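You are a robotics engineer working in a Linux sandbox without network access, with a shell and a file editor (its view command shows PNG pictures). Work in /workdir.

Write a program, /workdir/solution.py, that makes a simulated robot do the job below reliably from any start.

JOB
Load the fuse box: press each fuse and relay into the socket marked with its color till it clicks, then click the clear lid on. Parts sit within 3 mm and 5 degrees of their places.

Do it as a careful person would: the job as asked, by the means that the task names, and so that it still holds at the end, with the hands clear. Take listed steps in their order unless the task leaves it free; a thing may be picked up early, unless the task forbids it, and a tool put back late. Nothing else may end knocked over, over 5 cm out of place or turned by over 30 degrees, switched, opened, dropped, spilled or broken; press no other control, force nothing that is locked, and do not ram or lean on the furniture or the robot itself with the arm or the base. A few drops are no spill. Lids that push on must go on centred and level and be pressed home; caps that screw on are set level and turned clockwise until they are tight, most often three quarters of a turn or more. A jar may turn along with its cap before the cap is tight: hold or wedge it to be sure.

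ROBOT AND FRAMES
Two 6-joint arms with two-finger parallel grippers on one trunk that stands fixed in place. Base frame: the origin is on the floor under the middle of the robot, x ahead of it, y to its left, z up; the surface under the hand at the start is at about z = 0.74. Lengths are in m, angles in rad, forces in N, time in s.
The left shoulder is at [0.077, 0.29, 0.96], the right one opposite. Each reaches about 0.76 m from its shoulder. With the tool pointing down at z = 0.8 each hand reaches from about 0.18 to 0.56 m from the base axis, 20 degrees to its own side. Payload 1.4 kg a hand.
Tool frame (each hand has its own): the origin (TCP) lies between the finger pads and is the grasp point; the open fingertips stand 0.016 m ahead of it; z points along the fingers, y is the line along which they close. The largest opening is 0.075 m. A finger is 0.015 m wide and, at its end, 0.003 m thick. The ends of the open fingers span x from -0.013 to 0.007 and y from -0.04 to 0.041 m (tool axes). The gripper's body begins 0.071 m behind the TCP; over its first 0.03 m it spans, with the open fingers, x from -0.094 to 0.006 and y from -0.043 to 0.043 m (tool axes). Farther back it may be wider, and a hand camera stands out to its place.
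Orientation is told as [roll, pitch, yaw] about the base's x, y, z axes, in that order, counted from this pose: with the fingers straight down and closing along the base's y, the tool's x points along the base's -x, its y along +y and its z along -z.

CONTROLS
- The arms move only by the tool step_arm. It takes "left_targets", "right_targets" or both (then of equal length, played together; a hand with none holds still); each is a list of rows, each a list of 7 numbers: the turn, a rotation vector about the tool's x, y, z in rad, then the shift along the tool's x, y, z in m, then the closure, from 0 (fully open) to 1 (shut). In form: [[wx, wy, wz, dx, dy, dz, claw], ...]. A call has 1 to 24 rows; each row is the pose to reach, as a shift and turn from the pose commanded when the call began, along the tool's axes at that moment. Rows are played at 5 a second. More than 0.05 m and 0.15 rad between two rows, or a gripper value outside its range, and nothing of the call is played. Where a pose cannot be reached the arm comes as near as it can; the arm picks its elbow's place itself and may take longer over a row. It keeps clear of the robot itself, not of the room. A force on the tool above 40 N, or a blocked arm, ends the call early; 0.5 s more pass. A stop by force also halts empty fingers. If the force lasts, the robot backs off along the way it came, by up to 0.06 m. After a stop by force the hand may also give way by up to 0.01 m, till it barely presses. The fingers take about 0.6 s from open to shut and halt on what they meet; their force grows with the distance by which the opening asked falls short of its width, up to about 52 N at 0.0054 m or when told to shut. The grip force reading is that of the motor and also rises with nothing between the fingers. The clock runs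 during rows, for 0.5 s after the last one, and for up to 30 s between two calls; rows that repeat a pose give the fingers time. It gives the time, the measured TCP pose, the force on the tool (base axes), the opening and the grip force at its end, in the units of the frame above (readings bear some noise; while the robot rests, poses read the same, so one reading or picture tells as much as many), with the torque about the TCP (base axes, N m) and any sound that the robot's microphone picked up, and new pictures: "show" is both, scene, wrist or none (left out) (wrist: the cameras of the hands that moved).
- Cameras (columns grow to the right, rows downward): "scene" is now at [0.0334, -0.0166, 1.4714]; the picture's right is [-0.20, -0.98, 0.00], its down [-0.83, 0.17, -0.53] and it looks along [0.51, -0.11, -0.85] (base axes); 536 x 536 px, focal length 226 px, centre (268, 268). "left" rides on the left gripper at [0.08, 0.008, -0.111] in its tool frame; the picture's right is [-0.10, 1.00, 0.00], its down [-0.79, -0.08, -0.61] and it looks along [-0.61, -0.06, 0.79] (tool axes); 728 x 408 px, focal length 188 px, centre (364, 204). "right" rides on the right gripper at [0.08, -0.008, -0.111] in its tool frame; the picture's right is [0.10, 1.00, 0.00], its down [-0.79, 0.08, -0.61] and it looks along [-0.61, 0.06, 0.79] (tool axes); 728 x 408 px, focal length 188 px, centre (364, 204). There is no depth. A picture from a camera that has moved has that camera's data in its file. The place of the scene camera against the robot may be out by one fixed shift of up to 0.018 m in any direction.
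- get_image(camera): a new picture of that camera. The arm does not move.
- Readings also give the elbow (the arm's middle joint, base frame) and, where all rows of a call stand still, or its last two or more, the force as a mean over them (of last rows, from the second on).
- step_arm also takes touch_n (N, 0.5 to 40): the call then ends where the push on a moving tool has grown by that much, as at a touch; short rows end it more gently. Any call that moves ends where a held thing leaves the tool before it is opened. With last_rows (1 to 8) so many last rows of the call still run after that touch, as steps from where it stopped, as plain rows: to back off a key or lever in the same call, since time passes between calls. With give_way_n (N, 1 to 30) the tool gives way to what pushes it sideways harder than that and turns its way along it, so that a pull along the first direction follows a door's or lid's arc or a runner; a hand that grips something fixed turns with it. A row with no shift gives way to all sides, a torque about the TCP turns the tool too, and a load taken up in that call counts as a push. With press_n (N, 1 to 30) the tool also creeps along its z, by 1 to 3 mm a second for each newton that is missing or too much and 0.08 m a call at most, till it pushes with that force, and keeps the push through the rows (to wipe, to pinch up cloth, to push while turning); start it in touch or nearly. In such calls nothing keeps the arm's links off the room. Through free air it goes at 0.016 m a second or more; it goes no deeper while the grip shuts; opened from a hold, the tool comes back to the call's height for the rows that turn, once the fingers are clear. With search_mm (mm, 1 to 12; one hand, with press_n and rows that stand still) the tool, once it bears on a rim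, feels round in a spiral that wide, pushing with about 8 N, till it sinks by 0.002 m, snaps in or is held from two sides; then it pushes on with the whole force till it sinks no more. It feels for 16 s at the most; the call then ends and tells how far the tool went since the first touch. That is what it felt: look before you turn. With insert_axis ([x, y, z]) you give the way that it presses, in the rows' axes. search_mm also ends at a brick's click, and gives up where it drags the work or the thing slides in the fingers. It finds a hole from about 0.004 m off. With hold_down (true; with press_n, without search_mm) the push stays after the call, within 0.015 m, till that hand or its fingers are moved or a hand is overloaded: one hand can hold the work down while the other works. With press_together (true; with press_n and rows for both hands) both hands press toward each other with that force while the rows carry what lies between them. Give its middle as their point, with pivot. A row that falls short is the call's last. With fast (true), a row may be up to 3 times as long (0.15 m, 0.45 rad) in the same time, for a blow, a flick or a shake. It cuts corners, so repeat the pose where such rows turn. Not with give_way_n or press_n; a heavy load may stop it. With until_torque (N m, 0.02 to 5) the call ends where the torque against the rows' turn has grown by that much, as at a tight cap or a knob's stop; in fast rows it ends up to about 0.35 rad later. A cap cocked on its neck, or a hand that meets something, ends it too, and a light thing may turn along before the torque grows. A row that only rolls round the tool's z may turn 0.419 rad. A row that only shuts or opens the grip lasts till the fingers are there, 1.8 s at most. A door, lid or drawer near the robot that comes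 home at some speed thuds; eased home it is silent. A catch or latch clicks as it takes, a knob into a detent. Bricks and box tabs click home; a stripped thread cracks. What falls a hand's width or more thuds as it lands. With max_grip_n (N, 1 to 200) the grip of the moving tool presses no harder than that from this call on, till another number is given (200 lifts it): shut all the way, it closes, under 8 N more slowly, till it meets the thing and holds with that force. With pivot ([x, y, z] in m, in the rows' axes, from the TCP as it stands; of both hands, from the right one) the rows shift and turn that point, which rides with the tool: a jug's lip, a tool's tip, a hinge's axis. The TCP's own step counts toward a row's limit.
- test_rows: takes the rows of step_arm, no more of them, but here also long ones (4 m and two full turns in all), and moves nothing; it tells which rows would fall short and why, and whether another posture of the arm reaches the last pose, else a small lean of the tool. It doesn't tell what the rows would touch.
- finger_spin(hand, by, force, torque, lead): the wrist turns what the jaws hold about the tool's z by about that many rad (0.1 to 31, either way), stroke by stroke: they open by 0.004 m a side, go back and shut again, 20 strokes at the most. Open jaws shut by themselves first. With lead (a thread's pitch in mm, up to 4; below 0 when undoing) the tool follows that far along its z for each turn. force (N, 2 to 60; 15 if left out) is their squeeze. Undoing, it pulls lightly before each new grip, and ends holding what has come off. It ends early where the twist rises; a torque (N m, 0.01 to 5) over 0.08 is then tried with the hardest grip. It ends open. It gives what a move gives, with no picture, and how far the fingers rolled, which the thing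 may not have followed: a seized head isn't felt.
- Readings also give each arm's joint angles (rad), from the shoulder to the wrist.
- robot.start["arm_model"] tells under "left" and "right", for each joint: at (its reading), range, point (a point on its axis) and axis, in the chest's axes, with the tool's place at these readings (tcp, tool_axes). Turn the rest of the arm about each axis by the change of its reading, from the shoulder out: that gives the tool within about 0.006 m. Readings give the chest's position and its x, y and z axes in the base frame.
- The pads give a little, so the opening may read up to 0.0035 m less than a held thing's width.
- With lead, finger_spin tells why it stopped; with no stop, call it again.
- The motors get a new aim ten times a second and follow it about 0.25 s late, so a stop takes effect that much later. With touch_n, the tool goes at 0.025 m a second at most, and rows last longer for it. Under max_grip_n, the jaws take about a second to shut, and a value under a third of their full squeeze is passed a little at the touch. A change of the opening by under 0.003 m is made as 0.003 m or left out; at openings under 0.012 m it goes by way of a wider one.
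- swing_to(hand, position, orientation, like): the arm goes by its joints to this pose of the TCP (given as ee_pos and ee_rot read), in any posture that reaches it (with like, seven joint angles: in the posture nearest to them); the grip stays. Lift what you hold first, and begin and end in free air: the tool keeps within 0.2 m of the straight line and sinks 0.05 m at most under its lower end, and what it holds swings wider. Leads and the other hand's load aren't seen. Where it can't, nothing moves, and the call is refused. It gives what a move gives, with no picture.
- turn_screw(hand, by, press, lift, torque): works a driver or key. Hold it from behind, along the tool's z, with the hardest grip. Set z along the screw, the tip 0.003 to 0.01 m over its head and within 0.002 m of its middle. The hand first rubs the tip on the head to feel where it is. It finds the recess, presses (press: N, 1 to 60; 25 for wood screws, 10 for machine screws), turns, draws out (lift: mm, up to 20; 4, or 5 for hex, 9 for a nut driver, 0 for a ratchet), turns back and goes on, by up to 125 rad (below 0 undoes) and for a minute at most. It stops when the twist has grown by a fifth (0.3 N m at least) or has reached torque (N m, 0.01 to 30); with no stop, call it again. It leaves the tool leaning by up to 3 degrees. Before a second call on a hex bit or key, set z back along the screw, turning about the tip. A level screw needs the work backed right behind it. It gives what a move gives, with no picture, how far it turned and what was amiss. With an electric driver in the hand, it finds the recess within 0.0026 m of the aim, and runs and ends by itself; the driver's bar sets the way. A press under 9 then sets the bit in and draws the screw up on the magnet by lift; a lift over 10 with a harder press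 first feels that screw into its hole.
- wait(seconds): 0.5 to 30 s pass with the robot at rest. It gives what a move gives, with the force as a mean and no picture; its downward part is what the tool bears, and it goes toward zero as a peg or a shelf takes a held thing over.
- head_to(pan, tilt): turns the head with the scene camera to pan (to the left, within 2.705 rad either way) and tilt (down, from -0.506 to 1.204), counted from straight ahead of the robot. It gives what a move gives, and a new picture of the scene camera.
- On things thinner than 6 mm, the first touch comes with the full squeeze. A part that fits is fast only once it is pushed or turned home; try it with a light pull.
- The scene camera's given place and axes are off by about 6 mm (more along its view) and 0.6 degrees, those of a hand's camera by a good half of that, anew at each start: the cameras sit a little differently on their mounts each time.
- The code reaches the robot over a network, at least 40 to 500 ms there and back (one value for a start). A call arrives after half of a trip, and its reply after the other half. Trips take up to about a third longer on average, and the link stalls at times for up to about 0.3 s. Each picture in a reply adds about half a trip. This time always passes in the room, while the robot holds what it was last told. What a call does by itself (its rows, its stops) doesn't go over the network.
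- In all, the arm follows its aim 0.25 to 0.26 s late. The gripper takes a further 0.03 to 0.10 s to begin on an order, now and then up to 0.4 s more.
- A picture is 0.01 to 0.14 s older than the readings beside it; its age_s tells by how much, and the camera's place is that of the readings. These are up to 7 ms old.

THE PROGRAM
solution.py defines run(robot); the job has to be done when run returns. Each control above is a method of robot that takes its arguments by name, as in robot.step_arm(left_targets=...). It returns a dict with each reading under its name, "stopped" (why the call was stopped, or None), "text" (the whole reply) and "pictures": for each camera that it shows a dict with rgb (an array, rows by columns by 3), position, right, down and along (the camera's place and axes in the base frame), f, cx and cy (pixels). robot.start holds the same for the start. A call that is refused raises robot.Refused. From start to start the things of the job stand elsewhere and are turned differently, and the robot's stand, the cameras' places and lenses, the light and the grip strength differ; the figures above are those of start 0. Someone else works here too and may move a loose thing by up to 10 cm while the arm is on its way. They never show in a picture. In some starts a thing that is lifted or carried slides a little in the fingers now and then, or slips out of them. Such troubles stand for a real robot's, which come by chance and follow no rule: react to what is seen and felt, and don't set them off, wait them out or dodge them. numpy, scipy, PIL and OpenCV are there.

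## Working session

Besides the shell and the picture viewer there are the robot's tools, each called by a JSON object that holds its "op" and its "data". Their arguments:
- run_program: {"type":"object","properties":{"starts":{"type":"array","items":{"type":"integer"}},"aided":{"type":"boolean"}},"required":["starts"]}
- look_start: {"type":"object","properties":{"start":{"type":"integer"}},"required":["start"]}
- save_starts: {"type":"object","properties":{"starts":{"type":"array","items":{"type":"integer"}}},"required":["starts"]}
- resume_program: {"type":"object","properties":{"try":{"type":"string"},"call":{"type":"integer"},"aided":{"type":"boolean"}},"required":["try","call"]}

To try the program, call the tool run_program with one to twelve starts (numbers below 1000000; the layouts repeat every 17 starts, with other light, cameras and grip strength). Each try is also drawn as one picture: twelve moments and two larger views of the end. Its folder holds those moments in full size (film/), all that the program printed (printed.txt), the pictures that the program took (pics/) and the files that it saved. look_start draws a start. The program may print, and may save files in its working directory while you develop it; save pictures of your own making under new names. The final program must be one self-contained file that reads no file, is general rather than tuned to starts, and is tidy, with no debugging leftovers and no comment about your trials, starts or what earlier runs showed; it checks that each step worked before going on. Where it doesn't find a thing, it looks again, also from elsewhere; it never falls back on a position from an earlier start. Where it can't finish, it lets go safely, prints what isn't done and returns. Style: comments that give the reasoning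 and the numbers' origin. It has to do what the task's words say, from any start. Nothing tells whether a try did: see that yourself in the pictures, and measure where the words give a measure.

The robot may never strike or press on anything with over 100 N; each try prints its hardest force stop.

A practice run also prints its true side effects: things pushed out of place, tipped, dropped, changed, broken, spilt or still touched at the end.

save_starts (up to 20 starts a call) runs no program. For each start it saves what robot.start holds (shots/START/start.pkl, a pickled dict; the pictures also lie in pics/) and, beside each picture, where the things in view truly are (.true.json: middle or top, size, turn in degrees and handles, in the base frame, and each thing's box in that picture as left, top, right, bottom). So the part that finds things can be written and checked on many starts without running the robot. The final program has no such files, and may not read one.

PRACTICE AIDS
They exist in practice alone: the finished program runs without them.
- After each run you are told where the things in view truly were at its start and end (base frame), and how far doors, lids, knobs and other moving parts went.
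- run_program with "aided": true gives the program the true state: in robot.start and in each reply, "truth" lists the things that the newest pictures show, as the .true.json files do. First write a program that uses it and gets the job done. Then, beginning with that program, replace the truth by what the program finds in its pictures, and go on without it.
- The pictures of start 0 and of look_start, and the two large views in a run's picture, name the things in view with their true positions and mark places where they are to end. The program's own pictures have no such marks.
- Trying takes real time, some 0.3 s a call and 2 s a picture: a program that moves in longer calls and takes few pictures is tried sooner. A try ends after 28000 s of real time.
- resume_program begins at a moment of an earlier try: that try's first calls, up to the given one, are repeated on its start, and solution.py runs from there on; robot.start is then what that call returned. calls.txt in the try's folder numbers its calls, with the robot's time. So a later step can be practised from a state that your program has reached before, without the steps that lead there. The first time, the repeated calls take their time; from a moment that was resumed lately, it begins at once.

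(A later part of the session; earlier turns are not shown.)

```bash
cd /workdir && sed -n 1290,1780p solution.py
```

```text
        return self.listen(reply)

    def listen(self, reply):
        if self.subject and any(sound in str(reply.get("heard")) for sound in ("snap", "click")):
            self.subject.clicked = True
        return reply

    # ---- true angles and readings

    def angles(self, side, tool=None):
        """True joint angles for tool poses, or for the present one."""
        return inverse(side, inv(self.frames[side + " base"]) @ (self.frames[side] if tool is None else tool))

    def tool(self, side, angles):
        return self.frames[side + " base"] @ forward(side, angles)

    def readings(self, side, angles):
        """What the motors will read when the joints truly stand at these angles."""
        calibration = self.calibration
        trail = np.clip(calibration.trail[side] + (angles - self.angles(side)) / 0.004, -1, 1)
        return angles - calibration.joint_errors(side, angles, trail, calibration.state)

    def room(self, side, tool):
        """Joint travel left at tool poses, less what the friction lead takes."""
        angles = self.angles(side, tool)
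        offset = self.calibration.state[Calibration.OFFSET + Calibration.ARM[side]]
        return np.minimum(joint_room(angles), joint_room(angles - offset) - 0.025)

    # ---- obstacles

    def arm_shapes(self, side, loaded=True):
        hand, base = self.hands[side], self.frames[side + " base"]
        shapes = [(self.frames[side], hand_shape(hand.opening))]
        if hand.held and loaded:
            shapes.append((self.frames[side] @ hand.held.pose, hand.held.solid))
        joints = [ARM_BASE[side]] + arm_points(side, self.angles(side))
        for a, b in zip(joints, joints[1:3]):
            across = unit(np.cross(UP, joints[3] - joints[0]))
            shapes.append((base @ pose(np.c_[np.cross(across, unit(b - a)), across, unit(b - a)], a), LINK))
        return shapes

    def resting(self, but=()):
        held = [hand.held for hand in self.hands.values()]
        return [(thing.pose, thing.solid) for thing in self.loose
                if thing.pose is not None and thing not in held and thing not in but]

    def scenery(self, but=()):
        fixed = [(np.eye(4), solid) for solid in (MAT, FIXTURES, LEAFLET)] + [(self.frames["base"], ROOM)]
        return fixed + self.unseen + self.resting(but)

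    def occluders(self, but=()):
        """What can hide a thing from a camera, besides the arms."""
        carried = [(self.frames[side] @ hand.held.pose, hand.held.body)
                   for side, hand in self.hands.items() if hand.held and hand.held not in but]
        return [(np.eye(4), FIXTURES), (np.eye(4), LEAFLET)] + self.resting(but) + carried

    def gaps(self, side, angles, things=None, limit=0.03):
        """Clearance of the arm, with what it holds, at each of a stack of true angles."""
        if things is None:
            # The robot keeps its arms apart by their readings, which are some centimetres off.
            return np.minimum(self.gaps(side, angles, self.scenery()),
                              self.gaps(side, angles, self.arm_shapes(other(side)), 0.05) - 0.02)
        hand, tools = self.hands[side], self.tool(side, angles)
        gaps = separation(tools, hand_shape(hand.opening), things, limit)
        if hand.held:
            gaps = np.minimum(gaps, separation(tools @ hand.held.pose, hand.held.solid, things, limit))
        elbow, wrist, _ = arm_points(side, angles)
        forearm = apply(self.frames[side + " base"], np.linspace(elbow, wrist, 6, axis=1))
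        return np.minimum(gaps, clearance(forearm, things, LINK_RADIUS + limit) - LINK_RADIUS)

    def route(self, side, goal):
        """Corners of a clear path in joint space, from a lazily checked road map; or None."""
        start, lever = self.angles(side), np.array([0.5, 0.5, 0.4, 0.25, 0.2, 0.12])
        end_gaps = self.gaps(side, np.array([start, goal]))

        def spare(points):
            # An end that is itself close to something may be left and reached all the same.
            need = np.minimum(*[gap - 0.001 + 0.08 * np.abs(points - end) @ lever
                                for gap, end in zip(end_gaps, (start, goal))])
            return self.gaps(side, points) - np.minimum(need, self.TRAVEL_MARGIN)

        def passable(a, b):
            return spare(np.linspace(a, b, 3 + int(np.abs(b - a) @ lever / 0.012))).min() > 0

        if passable(start, goal):
            return np.array([start, goal])
        for count in (60, 250):
            ends = self.tool(side, np.array([start, goal]))
            raised = self.angles(side, np.concatenate([shift(UP * h) @ ends for h in (0.03, 0.07, 0.13)]
                                                      + [ends @ shift(-UP * h) for h in (0.04, 0.1)]))
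            mixes = RANDOM.dirichlet([0.6, 0.6, 0.4], count) @ np.array([start, goal, self.PARKED[side]])
            nearby = np.tile([start, goal], (count // 5, 1)) + RANDOM.normal(size=(count // 5 * 2, 6)) * 0.025 / lever
            nodes = np.vstack([raised, self.PARKED[side], nearby, mixes + RANDOM.normal(size=(count, 6)) * 0.2])
            nodes = nodes[joint_room(nodes) > 0.09]
            nodes = np.vstack([start, goal, nodes[spare(nodes) > 0.5 * self.TRAVEL_MARGIN]])
            cost = norm((nodes[:, None] - nodes) * lever) + 0.02
            checked = set()
            for _ in range(count):
                distance, back = dijkstra(cost, indices=0, return_predecessors=True)
                if np.isinf(distance[1]):
                    break
                path = [1]
                while path[-1]:
                    path.append(back[path[-1]])
                for i, j in zip(path, path[1:]):
                    if (i, j) not in checked and not passable(nodes[i], nodes[j]):
                        cost[i, j] = cost[j, i] = np.inf
                        break
                    checked.add((i, j))
                else:
                    return nodes[path[::-1]]
        return None

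    # ---- commands

    def know_aim(self, side):
        """Rows count from the commanded pose, which a stop changes. A swing to where the hand is sets it anew."""
        hand = self.hands[side]
        if hand.aim is None:
            hand.aim, hand.sure = forward(side, self.calibration.q[side]), False
            hand.heading, hand.push = np.zeros(6), 0.0
        if not hand.sure:
            angles = Rotation.from_matrix((hand.aim @ TOOL_DOWN)[:3, :3]).as_euler("xyz")
            with contextlib.suppress(self.robot.Refused):        # close by the other hand; the next move tries again
                self.absorb(self.robot.swing_to(hand=side, position=hand.aim[:3, 3].tolist(),
                                                orientation=angles.tolist(), like=list(hand.joints)))
                hand.sure = True

    def send(self, side, aims, claw=None, **options):
        """Command poses in the readings' frame, with rows in between where they lie too far apart.

        Returns whether all were played; a stop ends it early.
        """
        hand, poses = self.hands[side], []
        for before, aim in zip([hand.aim, *aims], aims):
            step = twist(inv(before) @ aim)
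            poses += list(self.straight(before, aim, 2 + int(max(norm(step[:3]) / 0.145, norm(step[3:]) / 0.048)))[1:])
        hand.claw = float(hand.claw if claw is None else claw)
        for i in range(0, len(poses), 24):
            rows = [[*twist(inv(hand.aim) @ aim).tolist(), hand.claw] for aim in poses[i:i + 24]]
            try:
                reply = self.absorb(self.robot.step_arm(**{side + "_targets": rows}, **options))
            except self.robot.Refused as refusal:
                raise Setback(f"a move of the {side} arm was refused: {refusal}") from refusal
            hand.aim = poses[i + len(rows) - 1]
            stopped = reply["stopped"] or any(words in reply["text"] for words in ("out of reach", "commanded pose"))
            if stopped or "press_n" in options:
                for either in self.hands.values():               # the arm that stood still is affected as well
                    either.aim = None
            self.check_holds()
            if stopped:
                return False
        return True

    def check_holds(self):
        """Fingers that have come together have lost their part. It is taken to lie under them till it is seen again."""
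        for side, hand in self.hands.items():
            if hand.held and hand.opening < 0.002:
                part, hand.held = hand.held, None
                part.pose = lay(part, self.frames[side] @ part.pose)
                part.left_at = [part.pose[:3, 3].copy()]
                raise Setback(f"the {part} slipped out of the {side} hand")

    def follow(self, side, path, pace=1.0, push=0.0):
        """Move through true joint angles, each joint aiming ahead by its dead band.

        `pace` is the share of the top speed. The end is eased so that no joint overshoots.
        `push` (N) adds the lead that makes the tool press straight down that much harder.
        """
        self.know_aim(side)
        hand, now = self.hands[side], self.calibration.q[side]
        path = np.vstack([np.linspace(a, b, 8, endpoint=False) for a, b in zip(path, path[1:])] + [path[-1]])
        tools = forward(side, path)
        steps = np.array([twist(step) for step in inv(tools[:-1]) @ tools[1:]])
        # A row may be 0.15 rad and 0.05 m long; a third of that is left for the lead.
        length = np.r_[0, np.cumsum(np.maximum(norm(steps[:, :3]) / 0.105, norm(steps[:, 3:]) / 0.032) / pace + 1e-9)]
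        speed = np.r_[0.4, np.ones(int(length[-1])), 0.45, 0.15]
        stations = np.cumsum(speed) / speed.sum() * length[-1]
        goals = self.readings(side, np.stack([np.interp(stations, length, column) for column in path.T], -1))
        aims, heading, forces = [], 0.7 * hand.heading, np.interp(range(len(goals)), (-1, 2), (hand.push, push))
        for before, goal, force in zip(np.vstack([now, goals]), goals, forces):
            heading = np.clip(heading + (goal - before) / 0.0005, -1, 1)
            aim = goal + hand.trim + heading * (hand.DEAD_BAND + hand.BAND_PER_LOAD * np.abs(gravity_load(goal)))
            if force:
                lead = -jacobian(side, goal)[5] * force / hand.STIFFNESS
                lag = norm((forward(side, aim + lead) - forward(side, now))[:3, 3])
                aim += lead * min(1, hand.MOST_LAG / lag)
            aims.append(np.clip(aim, JOINT_LOW - [0, 0, 0.1, 0, 0, 0] + 0.003, JOINT_HIGH - 0.003))
        hand.heading, hand.push = heading, push
        return self.send(side, forward(side, np.array(aims)))

    def travel(self, side, goals):
        """Go to true joint angles by a clear path; of several goals, to the first that has one."""
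        paths = (self.route(side, goal) for goal in np.atleast_2d(goals))
        path = next((path for path in paths if path is not None), None)
        if path is None:
            raise Setback(f"no clear path for the {side} arm")
        self.hands[side].trim /= 2        # it holds only for postures like the last one
        if not self.follow(side, path):
            raise Setback(f"the {side} arm was stopped on its way")

    def straight(self, start, goal, count=8):
        """Tool poses along a straight line."""
        return start @ untwist(np.linspace(0, 1, count)[:, None] * twist(inv(start) @ goal))

    def slide(self, side, goal, pace=0.4, push=0.0):
        """Move the tool along a straight line."""
        return self.follow(side, self.angles(side, self.straight(self.frames[side], goal)), pace, push)

    def settle(self, side, goal, tolerance=(0.001, 0.001, 0.0015), tries=4):
        """Slide to a pose and correct until the TCP, or the held part's pins, are within a tolerance (bench axes)."""
        hand = self.hands[side]
        points = apply(hand.held.pose, np.vstack(hand.held.pins)) if hand.held else np.zeros((1, 3))
        for _ in range(tries):
            if not self.slide(side, goal, 0.3):
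                raise Setback(f"the {side} hand met something")
            # Misses of the joints that nearly cancel at the tool are mostly chance, so they are damped out.
            effect = jacobian(side, self.angles(side)) * np.repeat([0.15, 1], 3)[:, None]
            miss = effect.T @ effect @ (self.angles(side, goal) - self.angles(side))
            miss = np.linalg.solve(effect.T @ effect + 0.002 * np.eye(6), miss)
            hand.trim = np.clip(hand.trim + 0.6 * miss, -0.03, 0.03)
            if (np.abs(apply(self.frames[side] - goal, points)) < tolerance).all():
                break

    def grip(self, side, opening, force=200):
        """Set the fingers; 0 shuts them on what is between them."""
        self.know_aim(side)
        self.send(side, [self.hands[side].aim], np.clip(1 - opening / FULL_OPENING, 0, 1), max_grip_n=force)

    def feel_in(self, side):
        """Let the arm's own spiral search seat what stands on a socket's rim."""
        self.know_aim(side)
        down = -self.frames[side][2, :3]
        self.send(side, [self.hands[side].aim] * 2, press_n=8, search_mm=3, insert_axis=down.tolist())
        self.know_aim(side)

    def let_go(self, side, stroke=RELEASE):
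        """Open the fingers a little; the part's pose is a bench pose again."""
        hand = self.hands[side]
        part, hand.held = hand.held, None
        if part:
            part.pose = self.frames[side] @ part.pose
            part.left_at = [part.pose[:3, 3].copy()]
        self.grip(side, hand.opening + 0.001 + 2 * stroke)

    def rise(self, side, height=PICK_RISE):
        return self.slide(side, shift(UP * height) @ self.frames[side], 0.3)

    def withdraw(self, side):
        """Draw a hand away from what is round it: up, or an empty one back along its fingers if that is clearer."""
        here = self.frames[side]
        goals = shift(UP * PICK_RISE) @ here, here @ shift(-UP * STAND_OFF)
        ways = [self.straight(here, goal, 4)[1:] for goal in goals]
        merits = [self.gaps(side, self.angles(side, way)).mean() + 0.2 * min(self.room(side, way).min(), 0)
                  for way in ways]
        self.slide(side, ways[0 if self.hands[side].held else int(np.argmax(merits))][-1], 0.3)

    # ---- looking

    def hands_in_view(self, side):
        shapes = [(self.frames[side], hand_shape(self.hands[side].opening, 2))] + self.arm_shapes(other(side), False)
        return [(inv(self.frames[side + " camera"]) @ frame, solid) for frame, solid in shapes]

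    def look(self, side):
        """Take a picture with one hand's camera, and let it correct the calibration."""
        view = View(self.listen(self.robot.get_image(camera=side))["pictures"][side], side)
        view.hands, view.cast = self.hands_in_view(side), self.hands[side].cast
        view.found = self.calibration.correct(view, self.occluders())
        self.frames = self.calibration.frames()
        view.camera, view.hands = self.frames[side + " camera"], self.hands_in_view(side)
        return view

    def viewpoints(self, side, targets, distance, elevation=(40, 90), count=3000, keep=150):
        """True angles and camera poses of clear places from which a target shows beside the fingers."""
        targets = np.atleast_2d(targets)[RANDOM.integers(len(np.atleast_2d(targets)), size=count)]
        rise, bearing = RANDOM.uniform(*elevation, count) * DEG, RANDOM.uniform(-np.pi, np.pi, count)
        sight = turn(2, bearing) @ turn(1, np.pi / 2 + rise) @ turn(2, RANDOM.uniform(-np.pi, np.pi, count))
        # The fingers fill the picture's lower half; the target is put 15 to 38 degrees above the middle.
        aside = turn(1, RANDOM.uniform(-25, 25, count) * DEG) @ turn(0, -RANDOM.uniform(15, 38, count) * DEG)
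        cameras = shift(targets) @ sight @ shift(-RANDOM.uniform(*distance, count)[:, None] * UP) @ aside
        tools = cameras @ inv(self.frames[side + " camera"]) @ self.frames[side]
        good = np.flatnonzero(self.room(side, tools) > 0.08)[:keep]
        angles = self.angles(side, tools[good])
        clear = self.gaps(side, angles) > 1.3 * self.TRAVEL_MARGIN
        return angles[clear], cameras[good][clear]


# ---------------------------------------------------------------- surveying the table

# Bare metal and glare pass for a faint white or grey part, so those have to show better than others.
# The teal relay's flanks mirror the mat, and nothing else looks like it.
LEAST_FIT = (dict.fromkeys(FUSE_COLOURS | RELAY_COLOURS, 0.18)
             | {"fan": 0.06, "white": 0.6, "horn": 0.42, "clear": 0.55})


def park(rig, side):
    if np.abs(rig.angles(side) - rig.PARKED[side]).max() > 0.1:
        rig.travel(side, rig.PARKED[side])
        rig.hands[side].sure = False      # so that no error of the aim can build up over many moves


def calibrate(rig, side):
    """Look at the panel from at least four postures that differ widely; returns the pictures."""
    postures, views = [rig.PARKED[side]], []
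    for _ in range(14):
        unsure = np.sqrt(rig.calibration.covariance.diagonal()[Calibration.BENCH[3:]])
        lost = unsure.max() > 0.02
        target = RANDOM.normal(size=3) * unsure * (0.6 if len(postures) > 1 else 0)
        angles, _ = rig.viewpoints(side, target, (0.27, 0.36) if lost else (0.19, 0.34), (55 if lost else 35, 90), 9000)
        if not len(angles):
            continue
        novelty = norm((angles[:, None] - postures) * [2, 2, 1.5, 1, 1, 0.6]).min(1)
        postures.append(angles[novelty.argmax() if views else novelty.argmin()])
        rig.travel(side, postures[-1])
        view = rig.look(side)
        if view.found.get("panel", 0) > 0.55:
            views.append(view)
        if len(views) >= 4 and rig.calibration.fit_fingers(views):
            rig.frames = rig.calibration.frames()
            return views
    raise Setback(f"the {side} camera does not find the fuse panel")


def table_spots(rig, step=0.035, whole=False):
    """Bench points, at the height of a lying fuse, that cover the board's surroundings or all that the arms reach."""
    margin = 0.105 * whole
    x, y = grid(np.arange(-0.24 - margin, 0.3, step), np.arange(-0.52, 0.52 + margin, step))
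    spots = np.c_[x, y, 0 * x]
    spots[:, 2] = surface_height(spots) + 0.006
    across = apply(inv(rig.frames["base"]), spots)[:, 1]
    return spots[(LEAFLET.distance(spots) > 0.005) & (across > -0.66) & (across < 0.43)]


def cover(rig, side, spots, views, most, need=2.0):
    """Take pictures, the most useful first, till each spot has been seen well `need` times."""
    def worth(view):
        return np.clip((sharpness(view, spots) - 0.35) / 0.45, 0, 1)     # 0.8 px/mm shows a fuse's blades

    missing = np.full(len(spots), need) - sum(worth(view) for view in views)
    trial = View(rig.robot.start["pictures"][side], side)
    trial.hands, taken = rig.hands_in_view(side)[:1], []
    while len(taken) < most and (missing > 0.3).any():
        angles, cameras = rig.viewpoints(side, spots[missing > 0.3], (0.17, 0.33), (35, 90), 4000)
        gains = []
        for goal, trial.camera in zip(angles, cameras):
            gains.append(np.minimum(worth(trial), np.maximum(missing, 0) ** 2 / need).sum()
                         / (4 + np.abs(goal - rig.angles(side)).max()) * 4)
        if max(gains, default=0) < 0.02 * len(spots):
            break
        rig.travel(side, angles[np.argsort(gains)[::-1][:3]])
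        taken.append(rig.look(side))
        missing = missing - worth(taken[-1])
    return taken


def colour_cast(views, spots):
    """A camera's colour cast, from the mat in its pictures."""
    mat = spots[spots[:, 2] < BOARD_Z * MM]
    colours = np.vstack([sample(view.smooth, view.project(mat))[sharpness(view, mat) > 0.4] for view in views])
    return np.median(chroma(colours), 0) - chroma(SURFACE_COLOURS["mat"])


def find_parts(rig, parts, views, whole=False):
    """Set the poses of the parts that the pictures show.

    The lid goes first, since through it the board looks as grey as a relay; white and brown go
    last, since glare gives other parts those colours.
    """
    spots = table_spots(rig, SPOT_STEP, whole)
    parts = sorted(parts, key=lambda part: (part.name in ("white", "brown"), part.kind == "fuse"))
    for part in parts:
        part.pose, part.visits = None, 0
    for group in ([part for part in parts if part.kind == "lid"], [part for part in parts if part.kind != "lid"]):
        for part, places in zip(group, candidates(group, views, spots, rig.resting()) if group else []):
            places = [place for place in places if all(norm(place - decoy) > 0.025 for decoy in part.decoys)]
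            fits = locate(part, part.left_at, views, rig.occluders(), 1.5)
            fits = [fit for fit in fits if fit[1] > LEAST_FIT[part.name]]
            at, fit, _ = max(fits + locate(part, places, views, rig.occluders(), 1.5), key=lambda fit: fit[1])
            part.pose = at if fit > (0.5 if part.kind == "lid" else min(LEAST_FIT[part.name], 0.12)) else None


def survey(rig):
    """Calibrate both arms, picture the whole table and find the parts."""
    views = []
    park(rig, "left")
    for side in SIDES[::-1]:
        own = calibrate(rig, side)
        spots = table_spots(rig)
        across = apply(inv(rig.frames["base"]), spots)[:, 1]
        own += cover(rig, side, spots[across < -0.1] if side == "right" else spots[across > -0.3], views + own, 6)
        rig.hands[side].cast[:] = colour_cast(own, spots)
        views += own
        park(rig, side)
    find_parts(rig, rig.loose, views)
    rig.unseen = []
    return views


def aim_camera(rig, side, place, distance, elevation, merit):
    """Bring a camera to the clear viewpoint of a place that `merit` rates best, for the least travel."""
    trial = View(rig.robot.start["pictures"][side], side)
    own, others = rig.hands_in_view(side)[:1], rig.arm_shapes(other(side), False)
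    for spare in (0.07, 0.2):
        angles, cameras = rig.viewpoints(side, place, distance + np.array([0, spare]), elevation, 12000, 300)
        merits = []
        for goal, trial.camera in zip(angles, cameras):
            trial.hands = own + [(inv(trial.camera) @ frame, solid) for frame, solid in others]
            travel = np.abs(goal - rig.angles(side)).max()
            merits.append(merit(trial) / norm(trial.camera[:3, 3] - place) / (3 + travel))
        if max(merits, default=0) > 0.1:
            return rig.travel(side, angles[[k for k in np.argsort(merits)[::-1][:3] if merits[k] > 0.1]])
    raise Setback(f"the {side} camera finds no viewpoint")


def close_look(rig, side, part, earlier):
    """A picture of a resting part from close by, and from a direction unlike those of earlier ones."""
    place, size, things = part.pose[:3, 3], part.solid.high[0], rig.occluders([part])
    probes = place + corners((-1, 1), (-1, 1), (0.5,)) * size / MM

    def merit(view):
        sight = unit(view.camera[:3, 3] - place)
        novelty = min([norm(unit(old.camera[:3, 3] - place) - sight) for old in earlier] + [1.0])
        return view.sees(probes, things).mean() ** 3 * (0.1 + novelty)

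    aim_camera(rig, side, place, 0.08 + 2 * size, (35, 85), merit)
    return rig.look(side)


def nearer_side(rig, place):
    """The arm to look at a place with. The left one does most of the picking, so it is favoured."""
    left, right = (norm(apply(rig.frames["base"], ARM_BASE[side][None])[0] - place) for side in SIDES)
    return "left" if left < max(right, 0.62) else "right"


def search(rig, part):
    """Find a part anew: first round the place where it was last, then on the whole table."""
    spots = table_spots(rig, whole=True)
    for radius in (0.15, 2.0) if part.pose is not None else (2.0,):
        near = spots[norm(spots - (0 if part.pose is None else part.pose[:3, 3])) < radius]
        sides, views = np.array([nearer_side(rig, spot) for spot in near]), []
        for side in np.unique(sides).tolist():
            park(rig, other(side))
            views += cover(rig, side, near[sides == side], views, 6)
        find_parts(rig, [part], views, whole=True)
        if part.pose is not None:
            return
    part.decoys = []
    raise Setback(f"the {part} is nowhere to be seen")


def inspect(rig, part):
    """Make sure of a resting part's pose in pictures from close by, searching for it if it has gone."""
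    if part.pose is not None and part.visits >= 4:
        # What has resisted four tries at one place may only look like the part.
        part.decoys.append(part.pose[:3, 3])
        part.pose = None
    for _ in range(4):
        if part.pose is None:
            search(rig, part)
        side, views = nearer_side(rig, part.pose[:3, 3]), []
        park(rig, other(side))
        while len(views) < 5:
            views.append(close_look(rig, side, part, views))
            if len(views) > 1:
                at, part.fit, lead = locate(part, [part.pose[:3, 3]], views, rig.occluders([part]), 0.7)[0]
                if part.fit > LEAST_FIT[part.name]:
                    moved, part.pose = norm(at[:3, 3] - part.pose[:3, 3]) > 0.012, at
                    part.visits *= not moved
                    if (lead > 300 and not moved) or len(views) == 5:
                        part.visits += 1
                        return
                elif part.fit < LEAST_FIT[part.name] * (len(views) - 1) / 3.5:
                    break
        part.decoys.append(part.pose[:3, 3])
        search(rig, part)
    raise Setback(f"the {part} does not show clearly")


# ---------------------------------------------------------------- choosing grasps

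PAD = np.stack(grid(np.arange(-7, 7, 2), [0], np.arange(-11, 16, 2)), -1) * MM      # 4 square mm for each spot
FINGER_ENDS = corners((FINGER_PROFILE[0][1], FINGER_FRONT), (0,), (FINGER_TIP,))
HALF_TURN = turn(2, [0, np.pi])          # every part fits its place both ways round


class Grasps:
    """Poses of the tool in a part's frame, each with its width, the stroke that a finger opens beyond, and a merit."""

    def __init__(self, poses, widths, strokes, merits):
        self.poses, self.widths, self.strokes, self.merits = poses, widths, strokes, merits
```

```bash
cd /workdir && sed -n 1780,2379p solution.py | head -c 29500
```

```text
    def __len__(self):
        return len(self.merits)

    def __getitem__(self, keep):
        return Grasps(*(column[keep] for column in vars(self).values()))

    def __add__(self, more):
        return Grasps(*map(np.concatenate, zip(vars(self).values(), vars(more).values())))

    def rated(self, bonus):
        return Grasps(self.poses, self.widths, self.strokes, self.merits + bonus)

    def best(self, count):
        """The best few, with some chance in it so that they differ, and a second try differs from the first."""
        return self[np.argsort(-self.merits - RANDOM.normal(size=len(self)) * 0.08)[:count]]


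def grasps_across(part, frames, leans):
    """Grasps that close along the y axes of frames in the part, leaning (degrees) about those axes."""
    lean, dx, dz = grid(leans * DEG, np.arange(-12, 13, 3) * MM, np.arange(-26, 5, 1.5) * MM)
    found = []
    for frame in frames:
        reach = part.span @ frame[:3, 1]
        poses = frame @ turn(1, lean) @ TOOL_DOWN @ shift(np.c_[dx, 0 * dx + (reach.max() + reach.min()) / 2, dz])
        spots = apply(poses, PAD)
        touch = within(spots, -part.half, part.half)
        area, middle = 4 * touch.sum(1), (spots * touch[..., None]).sum(1) / (touch.sum(1, keepdims=True) + 1e-9)
        # Much pad on the body forgives an error of the aim; pads near the pins' line make the push straight.
        merits = np.minimum(area / 110, 1) + area / 800 - norm(middle[:, :2]) / 0.03
        found.append(Grasps(poses, 0 * dx + np.ptp(reach), 0 * dx, merits)[area > 45])
    return functools.reduce(Grasps.__add__, found)


def grip_width(part, in_hand):
    return np.ptp(part.span @ in_hand[1, :3])


def square_grasps(part):
    return grasps_across(part, turn(2, np.arange(4) * np.pi / 2), np.arange(0, 360, 10))


def side_angle(part, directions):
    """How far directions in the part's frame are from the normal of a side that it should lie on."""
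    return np.arccos(np.clip(np.abs(directions[..., int(part.kind == "fuse"):2]).max(-1), 0, 1))


def carrying_grasps(part):
    """Grasps at any yaw, which are good enough to carry a part to a better place and to lay it on its side."""
    main = part.pose[:2, np.abs(part.pose[2, :3]).argmin()]
    yaws = np.arctan2(main[1], main[0]) + np.arange(0, 360, 15) * DEG
    grasps = grasps_across(part, pose(part.pose[:3, :3].T) @ turn(2, yaws), np.arange(-70, 41, 7.5))
    closing = np.abs(grasps.poses[:, :3, 1])
    # A skew part turns as the fingers shut, and pin ends give less hold than a face.
    return grasps.rated(-1.5 * np.arccos(np.minimum(closing.max(1), 1)) - 0.5 * closing[:, 2] ** 2
                        - 3 * np.maximum(side_angle(part, grasps.poses[:, :3, 2]) - 45 * DEG, 0))


def feasible(rig, side, part, at, grasps, strokes, floor, most=500):
    """The grasps that can be made from above on a part at a pose, each with the widest stroke that has room.

    The fingertips stay `floor` above the body's underside.
    """
    tools = at @ grasps.poses
    lowest = apply(tools, FINGER_ENDS)[..., 2].min(1) - apply(at, part.body.box)[:, 2].min()
    grasps = grasps[(lowest > floor) & (tools[:, 2, 2] < -0.3) & (np.abs(tools[:, 2, 1]) < 0.6)]
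    tools = at @ grasps.poses
    room = np.minimum(rig.room(side, tools), rig.room(side, shift(UP * PICK_RISE) @ tools))
    grasps = grasps.rated(2 * np.minimum(room, 0.25) - 0.5 * (1 + tools[:, 2, 2]))[room > 0.02].best(4 * most)
    things = rig.scenery([part])
    gaps = separation(at @ grasps.poses, BODY, things, 0.015)
    grasps = grasps.rated(gaps / 0.03)[gaps > 0.004].best(2 * most)
    grasps.strokes[:] = 0
    for stroke, width in itertools.product(strokes, np.unique(grasps.widths.round(3))):
        rest = np.flatnonzero((grasps.strokes == 0) & (grasps.widths.round(3) == width))
        gaps = separation(at @ grasps.poses[rest], hand_shape(width, 0, stroke + 0.001), things, 0.003)
        grasps.strokes[rest[gaps > 0.0003]] = stroke
    return grasps.rated(grasps.strokes / 0.008)[grasps.strokes > 0].best(most)


def pick_grasps(rig, side, part, grasps):
    return feasible(rig, side, part, part.pose, grasps, (0.008, 0.005, 0.003, 0.002), 0.0005)


def pushing_grasps(rig, side, part):
    """Grasps with which the part can be pressed into its socket: by its head, and a fuse by its broad faces."""
    grasps = square_grasps(part)
    grasps = grasps[(grasps.poses[:, 2, 2] < -np.cos(36 * DEG)) & (grasps.widths < 2.1 * part.half[1])]
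    grasps = grasps.rated(-0.3 * (grasps.widths > 0.05))          # the handle's rounded ends hold the lid less squarely
    return functools.reduce(Grasps.__add__, [feasible(rig, side, part, socket, grasps, [RELEASE], 0.004, 150)
                                             for socket in rig.frames["panel"] @ part.socket @ HALF_TURN])


def shared_grasps(gives, takes, most=2500):
    """Pairs of grasps with which one hand can take the part from the other, and their merits; the best come first."""
    first, second = grid(np.arange(len(gives)), np.arange(len(takes)))
    gives, takes = gives[first], takes[second]
    merits, apart = gives.merits + takes.merits, (gives.poses[:, :3, 2] * takes.poses[:, :3, 2]).sum(1) < 0.35
    keep = np.flatnonzero(apart)
    keep = keep[np.argsort(-merits[keep] - RANDOM.normal(size=len(keep)) * 0.4)[:most]]
    gives, takes, gaps = gives[keep], takes[keep], np.full(len(keep), 0.006)
    widths = np.c_[gives.widths, takes.widths].round(3)
    for pair, (back, away) in itertools.product(np.unique(widths, axis=0), [(0, 0), (0.015, 0), (0, 0.015)]):
        rest = np.flatnonzero((widths == pair).all(1) & (gaps > 0.0015))
        relative = shift(UP * away) @ inv(gives.poses[rest]) @ takes.poses[rest] @ shift(-UP * back)
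        giver = [(np.eye(4), hand_shape(pair[0], stroke=RELEASE))]
        gaps[rest] = np.minimum(gaps[rest], separation(relative, hand_shape(pair[1], stroke=2 * RELEASE), giver, 0.006))
    merits = merits[keep] + gaps / 0.006
    order = np.argsort(-merits)
    order = order[gaps[order] > 0.0015]
    return gives[order], takes[order], merits[order]


def meeting_places(rig, giver, give, take, count=12000):
    """Poses of a part, low over the table between the arms, at which both hands can hold it; the best come first."""
    places = rig.frames["base"] @ pose(Rotation.random(count, RANDOM).as_matrix(),
                                       RANDOM.uniform((0.3, -0.08, 0.8), (0.44, 0.08, 0.92), (count, 3)))
    places = places[np.maximum((places @ give)[:, 2, 2], (places @ take)[:, 2, 2]) < 0]
    room = np.min([rig.room(side, places @ grasp @ shift(-UP * back)) for back in (0, STAND_OFF)
                   for side, grasp in ((giver, give), (other(giver), take))], 0)
    order = np.argsort(2 * places[:, 2, 3] - np.minimum(room, 0.5))[:80]
    places = places[order[room[order] > 0.1]]
    for grasp in (give, take, take @ shift(-UP * STAND_OFF)):
        places = places[separation(places @ grasp, hand_shape(0.05), rig.scenery()) > 0.02]
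    return places


def free_places(rig, side, part, count=6000):
    """Tool poses that lay the held part on its side on the bare mat between the arms; the best come first."""
    spots = apply(rig.frames["base"], RANDOM.uniform((0.27, -0.04, 0), (0.37, 0.2, 0), (count, 3)))
    tools = (turn(2, RANDOM.uniform(-np.pi, np.pi, count)) @ turn(1, RANDOM.uniform(-55, 35, count) * DEG)
             @ turn(0, RANDOM.normal(size=count) * 0.1) @ TOOL_DOWN)
    lowest = apply(tools, np.vstack([apply(part.pose, part.solid.points), FINGER_ENDS]))[..., 2].min(1)
    spots[:, 2] = MAT_Z * MM + 0.01
    space = clearance(spots[:, None], rig.scenery()[1:], 0.075)
    tools[:, :3, 3] = spots - (tools @ part.pose)[:, :3, 3]
    tools[:, 2, 3] = MAT_Z * MM + 0.002 - lowest
    room = np.minimum(rig.room(side, tools), rig.room(side, shift(UP * PICK_RISE) @ tools))
    # For a hand-over, the left hand has to take it again with the fingers' straight edge toward its head.
    laid = tools @ part.pose
    again = rig.room("left", shift(spots) @ turn(2, np.arctan2(-laid[:, 1, 2], -laid[:, 0, 2])) @ TOOL_DOWN)
    merits = space / 0.05 + np.minimum(room, 0.3) + 2 * np.clip(again, 0, 0.4) - 2 * side_angle(part, laid[:, 2, :3])
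    order = np.argsort(-merits)
    tools = tools[order[room[order] > 0.08][:400]]
    return tools[(separation(tools, BODY, rig.scenery()) > 0.008)
                 & (separation(tools, hand_shape(rig.hands[side].opening, 0, 3 * RELEASE), rig.scenery()) > 0)]


def lid_places(rig, side, lid, count=6000):
    """As `free_places`, for the lid, which is too large for that mat: it goes on the board, right of the panel."""
    height = BOARD_Z * MM + 0.002 - lid.tip[0, 2]
    spots = RANDOM.uniform((-0.03, -0.31, height), (0.05, -0.23, height), (count, 3))
    places = shift(spots) @ turn(2, RANDOM.uniform(-np.pi, np.pi, count))
    places = places[apply(places, lid.solid.box)[..., 1].max(1) < PANEL_ZONE[0][1] - 0.005]
    tools = places @ inv(lid.pose)
    room = np.minimum(rig.room(side, tools), rig.room(side, shift(UP * PICK_RISE) @ tools))
    # Near the robot and in line with the panel, it can be taken again with a grasp that also suits its seat.
    order = np.argsort(places[:, 0, 3] / 0.05 - np.abs(places[:, 0, 0]) - 5 * np.minimum(room, 0.2))
    order = order[room[order] > 0.05][:100]
    hand = hand_shape(rig.hands[side].opening, stroke=2.5 * RELEASE)
    return tools[order][(separation(places[order], lid.solid, rig.scenery()) > 0.001)
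                        & (separation(tools[order], hand, rig.scenery()) > 0.004)]


def drag_moves(rig, side, part, count=20000):
    """Start and end poses of shut fingertips that draw a part by its top to where it is easier to take; and merits."""
    top = apply(part.pose, part.solid.points)[:, 2].max()
    tools = pose(Rotation.random(count, RANDOM).as_matrix())
    tools = tools[tools[:, 2, 2] < -np.cos(65 * DEG)]
    ends = apply(tools, corners((-8, 7), (-3, 3), (FINGER_TIP,)))
    weights = np.exp(-(ends[..., 2:] - ends[..., 2:].min(1, keepdims=True)) / 0.002)
    tools[:, :3, 3] = part.pose[:3, 3] - (ends * weights).sum(1) / weights.sum(1)
    tools[:, 2, 3] = top - ends[..., 2].min(1)
    tools = tools[rig.room(side, tools) > 0.03][:600]
    things, base = rig.scenery([part]), apply(rig.frames["base"], ARM_BASE[side][None])[0]
    tools = tools[separation(tools, hand_shape(0), things) > 0.004]
    if not len(tools):
        return tools, tools, np.zeros(0)
    ways = turn(2, RANDOM.uniform(-np.pi, np.pi, 600))[:, :3, 0] * RANDOM.uniform(0.025, 0.06, (600, 1))
    tools, goals = tools[RANDOM.integers(len(tools), size=600)], part.pose[:3, 3] + ways
    level = np.abs(surface_height(goals) - surface_height(part.pose[None, :3, 3])) < 0.001
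    good = level & (rig.room(side, shift(ways) @ tools) > 0.03)
    for share in (0.25, 0.5, 0.75, 1):
        good[good] = ((separation(shift(share * ways[good]) @ tools[good], hand_shape(0), things) > 0.004)
                      & (separation(shift(share * ways[good] + UP * 0.004) @ part.pose, part.solid, things) > 0))
    # What lies beside the part is judged on a ring at its height, which the surface under it does not touch.
    around = apply(turn(2, np.arange(12) * np.pi / 6), np.array([[0.022, 0, 0.006], [0.034, 0, 0.006]])).reshape(-1, 3)
    crowding = (clearance((goals[:, None] + around)[:, :, None], things) < 0.001).mean(1)
    merits = -np.maximum(norm((goals - base)[:, :2]), 0.5) / 0.05 - 4 * crowding + tools[:, 2, 2] * -0.5
    return tools[good], shift(ways[good]) @ tools[good], merits[good]


# ---------------------------------------------------------------- handling the parts

def squared(in_hand):
    """A pose in the hand as the pads leave it: midway between them, with a face flat on each."""
    axis = in_hand[:3, np.abs(in_hand[1, :3]).argmax()]
    axis = axis * np.sign(axis[1])
    swing = untwist(np.r_[unit(np.cross(axis, [0, 1, 0])) * np.arccos(min(axis[1], 1)), 0, 0, 0])
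    return pose(swing[:3, :3] @ in_hand[:3, :3], in_hand[:3, 3] * [1, 0, 1])


def fit_held(part, tool, views, things, doubt):
    """A held part's pose in the hand as pictures show it, and the sightings of it.

    It may have slid along the pads and turned between them, or lie a little skew in them; `doubt` scales how far.
    """
    sigma, steps, start = doubt * np.array([0.025, 0.06, 0.025, 0.002, 0.0007 / doubt, 0.002]), np.zeros(6), part.pose
    spread = sigma[:, None] * np.kron(np.eye(2), start[:3, :3])
    by_edges, share = fit_outline(part, tool @ start, spread, views, things)
    if part.kind == "lid":
        return inv(tool) @ by_edges, []

    def placed(tries):
        moved = untwist(tries * sigma)
        return pose(moved[..., :3, :3] @ start[:3, :3], start[:3, 3] + moved[..., :3, 3])

    def score(tries):
        return sum(one.rate(tool @ placed(tries), blades=True) for one in seen) - 12 * (tries ** 2).sum(1)

    for width in (1.0, 0.5, 0.5 / doubt):
        seen = [Sighting(view, part, tool @ placed(steps), things) for view in views]
        for one in seen:
            one.learn(tool @ placed(steps + width * RANDOM.normal(size=(40, 6))))
        steps, _ = maximise(score, steps, 1.5 * width * np.eye(6), first=800, rounds=7, crowd=120)
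    # Colour can be fooled by a face that glares, and edges by what lies behind; the better outline wins.
    by_colour, colour_share = polish(part, tool @ placed(steps), tool @ start, spread, views, things)
    return inv(tool) @ (by_edges if share > colour_share + 0.02 else by_colour), seen


def measure(rig, side, views, doubt):
    part = rig.hands[side].held
    part.pose, seen = fit_held(part, rig.frames[side], views, rig.occluders([part]), doubt)
    return seen


def reorient(part, tool, seen):
    """Correct which way round a held part is. Only clear signs overrule what the close looks told."""
    turns = part.lookalikes
    scores = np.array([sum(one.detail(at) + 2 * one.printed(at) for one in seen) for at in tool @ part.pose @ turns])
    handicaps = np.where(turns[:, 2, 2] > 0.5, 30 * (np.abs(turns[:, 0, 0]) < 0.5), 600)
    part.pose = part.pose @ turns[(scores - handicaps).argmax()]


def last_look(rig, side, part):
    """Check from right above that nobody has moved a part, and correct its place."""
    view, things = rig.look(side), rig.occluders([part])
    if part.kind == "lid":
        at, fit = fit_outline(part, part.pose, np.diag([0.01, 0.01, 0.015, 0.002, 0.002, 0.001]), [view], things)
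        there = fit > 0.5
    else:
        seen = [Sighting(view, part, part.pose, things)]
        if seen[0].worth(part.pose) < 200:
            return
        at, _ = best_pose(seen, part.pose, (0, 0, 0.03, 0.003, 0.003, 0), first=500, rounds=5, crowd=60, elite=5)
        there = quality(at, seen) > 0.25 * part.fit - 0.05
    # One picture in the hand's own shade can mislead, so it does not overrule close looks that agree twice.
    change = (at - part.pose)[:3, 3]
    if there and norm(change) < (0.008 if part.visits < 2 else 0.012):
        part.pose[:3, 3] += 0.7 * change
    elif part.visits < 2:
        raise Setback(f"the {part} is not where it was")


def take_hold(rig, side, part, grasp, force=200):
    """Grasp a resting part from above."""
    hand, rig.subject = rig.hands[side], part
    park(rig, other(side))
    rig.grip(side, grasp.widths + 2 * grasp.strokes)
    rig.travel(side, rig.angles(side, shift(UP * PICK_RISE) @ part.pose @ grasp.poses))
    last_look(rig, side, part)
    goal = part.pose @ grasp.poses
    clear = apply(part.pose, part.body.box)[:, 2].max() + 0.003 - apply(goal, FINGER_ENDS)[:, 2].min()
    rig.settle(side, shift(UP * np.clip(clear, 0.004, 0.025)) @ goal, (0.0015, 0.0015, 0.003), 3)
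    rig.settle(side, shift(UP * -0.0005) @ goal, (0.003, 0.003, 0.002), 2)
    if rig.frames[side][2, 3] > goal[2, 3] + 0.004:
        raise Setback(f"the {side} fingers came down on something beside the {part}")
    rig.grip(side, 0, force)
    # The pads give by up to 3.5 mm; a skew part may turn to its least width.
    if not (grasp.widths - 0.005 if force == 200 else 0.005) < hand.opening < grasp.widths + 0.003:
        rig.grip(side, grasp.widths + 2 * grasp.strokes)
        raise Setback(f"the {side} fingers did not shut on the {part}")
    hand.held, part.pose = part, inv(rig.frames[side]) @ part.pose
    part.visits, part.decoys, part.left_at = 0, [], []
    if force == 200:
        part.pose = squared(part.pose)


def pick(rig, side, part, grasp, force=200):
    take_hold(rig, side, part, grasp, force)
    if not rig.rise(side):
        raise Setback(f"the {part} did not come free")


def lay_down(rig, side):
    """Put the held part where it is easy to take again."""
    part = rig.hands[side].held
    park(rig, other(side))
    tools = (lid_places if part.kind == "lid" else free_places)(rig, side, part)
    if not len(tools):
        raise Setback(f"there is no free place for the {part}")
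    tool = tools[np.abs(rig.angles(side, tools[:8]) - rig.angles(side)).max(1).argmin()]
    rig.travel(side, rig.angles(side, shift(UP * PICK_RISE) @ tool))
    rig.settle(side, tool, (0.01, 0.01, 0.002), 2)
    rig.let_go(side, 2.5 * RELEASE)
    part.pose = lay(part, part.pose)
    rig.rise(side)


def drag(rig, side, part, start, end):
    """Draw a part along by pressing the shut fingertips on its top; the rubber grips better than the table."""
    park(rig, other(side))
    rig.grip(side, 0)
    rig.travel(side, rig.angles(side, shift(UP * 0.025) @ start))
    rig.look(side)
    rig.settle(side, shift(UP * 0.004) @ start, (0.002, 0.002, 0.004), 3)
    rig.slide(side, start, 0.1, 4.0)
    rig.slide(side, end, 0.15, 4.0)
    part.pose = shift((rig.frames[side] - start)[:3, 3] * [1, 1, 0]) @ part.pose
    rig.rise(side)


def best_meeting(rig, giver, gives, takes):
    """The best two grasps for a hand-over that both arms can reach: (merit, give, take, places); or None."""
    gives, takes, merits = shared_grasps(gives, takes)
    for k in range(min(len(merits), 12)):
        places = meeting_places(rig, giver, gives.poses[k], takes.poses[k])
        if len(places):
            return merits[k], gives[k], takes[k], places


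def hand_over(rig, giver):
    """Pass the held part to the other hand, which takes it by its head."""
    taker, part = other(giver), rig.hands[giver].held
    pushing, take, near = pushing_grasps(rig, taker, part), None, []
    for _ in range(4):
        give = Grasps(inv(part.pose)[None], grip_width(part, part.pose)[None], np.zeros(1), np.zeros(1))
        if take is not None:
            # Once the hands face each other, a grasp near the first one saves moving both again.
            near = shared_grasps(give, pushing[np.abs(pushing.poses - take.poses)[:, :3, :3].max((1, 2)) < 0.2])[1]
            near = near[rig.room(taker, rig.frames[giver] @ part.pose @ near.poses) > 0.04] if len(near) else []
        if len(near):
            break
        meeting = best_meeting(rig, giver, give, pushing)
        if not meeting:
            raise Setback(f"the {part} cannot be handed over as it is held")
        _, _, take, places = meeting
        if rig.gaps(giver, rig.angles(giver, places[:1] @ give.poses))[0] < rig.TRAVEL_MARGIN:
            park(rig, taker)
        rig.travel(giver, rig.angles(giver, places[0] @ give.poses[0]))
        rig.grip(taker, take.widths + 4 * RELEASE)
        rig.travel(taker, rig.angles(taker, rig.frames[giver] @ part.pose @ take.poses @ shift(-UP * STAND_OFF)))
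        seen = measure(rig, giver, [rig.look(side) for side in SIDES], 1.5)
        reorient(part, rig.frames[giver], seen)
    else:
        raise Setback(f"the hands do not agree on the {part}")
    take, at = near[0], rig.frames[giver] @ part.pose
    rig.settle(taker, at @ take.poses @ shift(-UP * 0.02), (0.002,) * 3, 2)
    rig.settle(taker, at @ take.poses, (0.0015,) * 3, 3)
    rig.grip(taker, 0)
    if abs(rig.hands[taker].opening + 0.001 - take.widths) > 0.004:
        rig.grip(taker, take.widths + 4 * RELEASE)
        rig.slide(taker, rig.frames[taker] @ shift(-UP * STAND_OFF))
        raise Setback(f"the {taker} fingers did not shut on the {part}")
    rig.let_go(giver)
    rig.hands[taker].held, part.pose = part, squared(inv(rig.frames[taker]) @ part.pose)
    rig.slide(giver, rig.frames[giver] @ shift(-UP * STAND_OFF))


def watch(rig, side, part, at):
    """Bring a free hand's camera to where it sees the other's part side-on, with the panel's marks round it."""
    probes = apply(at, np.vstack(part.pins + [part.body.box]) * 1.1)
    marks, things = apply(rig.frames["panel"], PANEL_SPOTS), rig.occluders([part])

    def merit(view):
        sight = unit(view.camera[:3, 3] - at[:3, 3])
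        side_on = (0.1 + (sight @ rig.frames[other(side)][:3, 1]) ** 2) * (1.1 - sight[2] ** 2)
        return 3 * side_on * (view.sees(probes, things).mean() * min(view.sees(marks, things).sum() / 90, 1)) ** 2

    aim_camera(rig, side, at[:3, 3], 0.07 + 1.5 * part.solid.high[0], (12, 60), merit)


class Insertion:
    """Presses the part in one hand into its socket, while the other hand's camera watches."""

    def __init__(self, rig, side):
        self.rig, self.side, self.watcher, self.part = rig, side, other(side), rig.hands[side].held
        sockets = self.part.socket @ HALF_TURN
        self.socket = sockets[rig.room(side, rig.frames["panel"] @ sockets @ inv(self.part.pose)).argmax()]

    def tool(self, height, lean=(0, 0, 0)):
        """The tool's pose with the part that high over its seat, and leaning by a rotation vector about its foot."""
        foot = self.socket[:3, 3] * [1, 1, 0]
        moved = untwist(np.r_[lean, foot + UP * height]) @ shift(-foot)
        return self.rig.frames["panel"] @ moved @ self.socket @ inv(self.part.pose)

    def height(self):
        return (inv(self.rig.frames["panel"] @ self.socket) @ self.rig.frames[self.side] @ self.part.pose)[2, 3]

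    def measure(self, doubt=1.0):
        measure(self.rig, self.side, [self.rig.look(self.watcher), self.rig.look(self.side)], doubt)

    def check(self, doubt=1.0):
        """Measure, and make sure that the hand can still bring the part home as it holds it."""
        self.measure(doubt)
        rig, side, home = self.rig, self.side, self.tool(0)
        gap = separation(home[None], hand_shape(rig.hands[side].opening), rig.scenery())[0]
        if rig.room(side, home) < -0.02 or gap < -0.001:
            raise Setback(f"the {self.part} sits too awkwardly in the {side} hand")

    def approach(self):
        # The lid has to come in over the seated relays, which stand 26 mm high.
        rig, side, part = self.rig, self.side, self.part
        above = rig.angles(side, self.tool(part.depth + (0.04 if part.kind == "lid" else 0.014)))
        if rig.gaps(side, above[None], rig.arm_shapes(self.watcher))[0] < 0.03:
            park(rig, self.watcher)
        rig.travel(side, above)
        watch(rig, self.watcher, part, rig.frames["panel"] @ shift(UP * (part.depth + 0.005)) @ self.socket)
        self.check(2.0)

    def enter(self):
        """Line the pins up just over their slots and lower them in; if they stand on the rim, feel for the slots."""
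        rig, side, rim = self.rig, self.side, self.part.depth
        for _ in range(3):
            rig.settle(side, self.tool(rim + 0.005), (0.002,) * 3, 2)
            self.check()
            rig.settle(side, self.tool(rim + 0.002), (0.0007, 0.0005, 0.0015))
            rig.slide(side, self.tool(rim - 0.006), 0.08, 3)
            if self.height() > rim - 0.004:
                rig.feel_in(side)
            if self.height() < rim - 0.004:
                return
            rig.rise(side, 0.007)
        raise Setback(f"the {self.part} does not find its socket")

    def press(self):
        """Press ever harder till the click, let go, and judge by the click and by how high the part stands.

        The click takes 13 to 23 N. A part that leans by 3 degrees stops short of it, so it is rocked as well.
        """
        rig, side, part = self.rig, self.side, self.part
        circle = turn(2, np.arange(7) * np.pi / 3)[:, :3, 0] * DEG
        strokes = [(force, 0 * UP) for force in (6, 11, 16, 21, 26)] + [(23, lean) for lean in 3 * circle]
        for force, lean in strokes + [(30, 0 * UP), (34, 0 * UP)] + [(30, lean) for lean in 5 * circle]:
            if part.clicked or not rig.slide(side, self.tool(0, lean), 0.3, force):
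                break
        rig.slide(side, self.tool(0), 0.3)
        self.measure()
        # The clips hold even a part that has not clicked so well that a pull would lift the panel. So it stays
        # there to be pressed anew, and after three rounds either sign of being home has to do.
        # Grey on grey, the height can be 4 mm out, so the pictures only overrule a click from 6 mm on.
        signs = [part.clicked, self.height() < (0.006 if part.clicked else 0.003)]
        part.presses += 1
        part.seated = all(signs) or (any(signs) and part.presses >= 3)
        if not part.seated:
            raise Setback(f"the {part} does not click home")
        rig.let_go(side)
        part.pose = rig.frames["panel"] @ part.socket
        rig.rise(side)


def insert(rig, side, entered=False):
    insertion = Insertion(rig, side)
    if entered:
        watch(rig, insertion.watcher, insertion.part, rig.frames[side] @ insertion.part.pose)
    else:
        insertion.part.clicked = False
        insertion.approach()
        insertion.enter()
    insertion.press()


# ---------------------------------------------------------------- the job

def stands_in_socket(rig, part, at):
    """Whether a part at a pose has its pins in their slots; it must not be pulled on then."""
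    offset = inv(rig.frames["panel"] @ part.socket) @ at
    square = min(abs(offset[0, 0]), offset[2, 2]) > 0.99
    return square and norm(offset[:2, 3]) < 0.003 and offset[2, 3] < part.depth - 0.004


def advance(rig, part):
    """Take a resting part to its socket, or else to a place from which that can be done."""
    if part.presses and not part.visits and part.pose is not None and stands_in_socket(rig, part, part.pose):
        part.visits = 2                   # the clips hold it where the hand has just left it
    else:
        inspect(rig, part)
    entered = stands_in_socket(rig, part, part.pose)
    pushing, plans = {side: pushing_grasps(rig, side, part) for side in SIDES}, []
    for side in SIDES:
        direct = pick_grasps(rig, side, part, pushing[side]).best(1)
        if len(direct):
            plans.append((direct.merits[0] + 3, side, direct[0], False))
        elif len(pushing[other(side)]) and part.kind != "lid" and not entered:
            meeting = best_meeting(rig, side, pick_grasps(rig, side, part, square_grasps(part)), pushing[other(side)])
            plans += [(meeting[0], side, meeting[1], True)] if meeting else []
    merit, side, grasp, passed = max(plans, key=lambda plan: plan[0], default=(0, None, None, None))
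    if entered and not plans:
        raise Setback(f"neither hand can press the {part} home")
    if entered:
        take_hold(rig, side, part, grasp)
        insert(rig, side, entered)
    elif merit < 4.5:
        relocate(rig, part)
    else:
        pick(rig, side, part, grasp)
        if passed:
            hand_over(rig, side)
        insert(rig, other(side) if passed else side)


def relocate(rig, part):
    """Carry a part to a free place; one that no hand can take well is drawn nearer first."""
    # Only the right hand reaches the lid's place. The lid is heavier, so it gets the full grip.
    sides, grasps, force = (["right"], square_grasps, 200) if part.kind == "lid" else (SIDES, carrying_grasps, 20)
    bests = {side: pick_grasps(rig, side, part, grasps(part)).best(1) for side in sides}
    plans = [(best.merits[0], side, best[0]) for side, best in bests.items() if len(best)]
    merit, side, grasp = max(plans, key=lambda plan: plan[0], default=(0, None, None))
    if merit < 1.0:
        moves = [(merits.max(), hand, starts[merits.argmax()], ends[merits.argmax()])
                 for hand in SIDES for starts, ends, merits in [drag_moves(rig, hand, part)] if len(merits)]
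        if moves:
            _, hand, start, end = max(moves, key=lambda move: move[0])
            return drag(rig, hand, part, start, end)
    if not plans:
        raise Setback(f"neither hand can get at the {part}")
    pick(rig, side, part, grasp, force)
    lay_down(rig, side)


def behind_panel(part):
    """There the hand has to reach over the sockets, which it cannot do once they are filled."""
    return not part.seated and part.pose is not None and part.pose[0, 3] > 0.055 and abs(part.pose[1, 3]) < 0.17


def fetch(rig, part):
    inspect(rig, part)
    if behind_panel(part):
        relocate(rig, part)


def stow(rig, side):
    """Bring a hand clear, laying down what it holds."""
    part = rig.hands[side].held
    if part and stands_in_socket(rig, part, rig.frames[side] @ part.pose):
        rig.let_go(side)
    if rig.gaps(side, rig.angles(side)[None])[0] < rig.TRAVEL_MARGIN:
        rig.withdraw(side)
    if rig.hands[side].held:
        lay_down(rig, side)
    park(rig, side)


def recover(rig):
    """Empty the hands and park them. One arm may be in the other's way, so they take turns."""
    for side in sorted(SIDES, key=lambda side: rig.hands[side].held is not None) * 3:
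        try:
            stow(rig, side)
        except TROUBLES as trouble:
            print(trouble)
```

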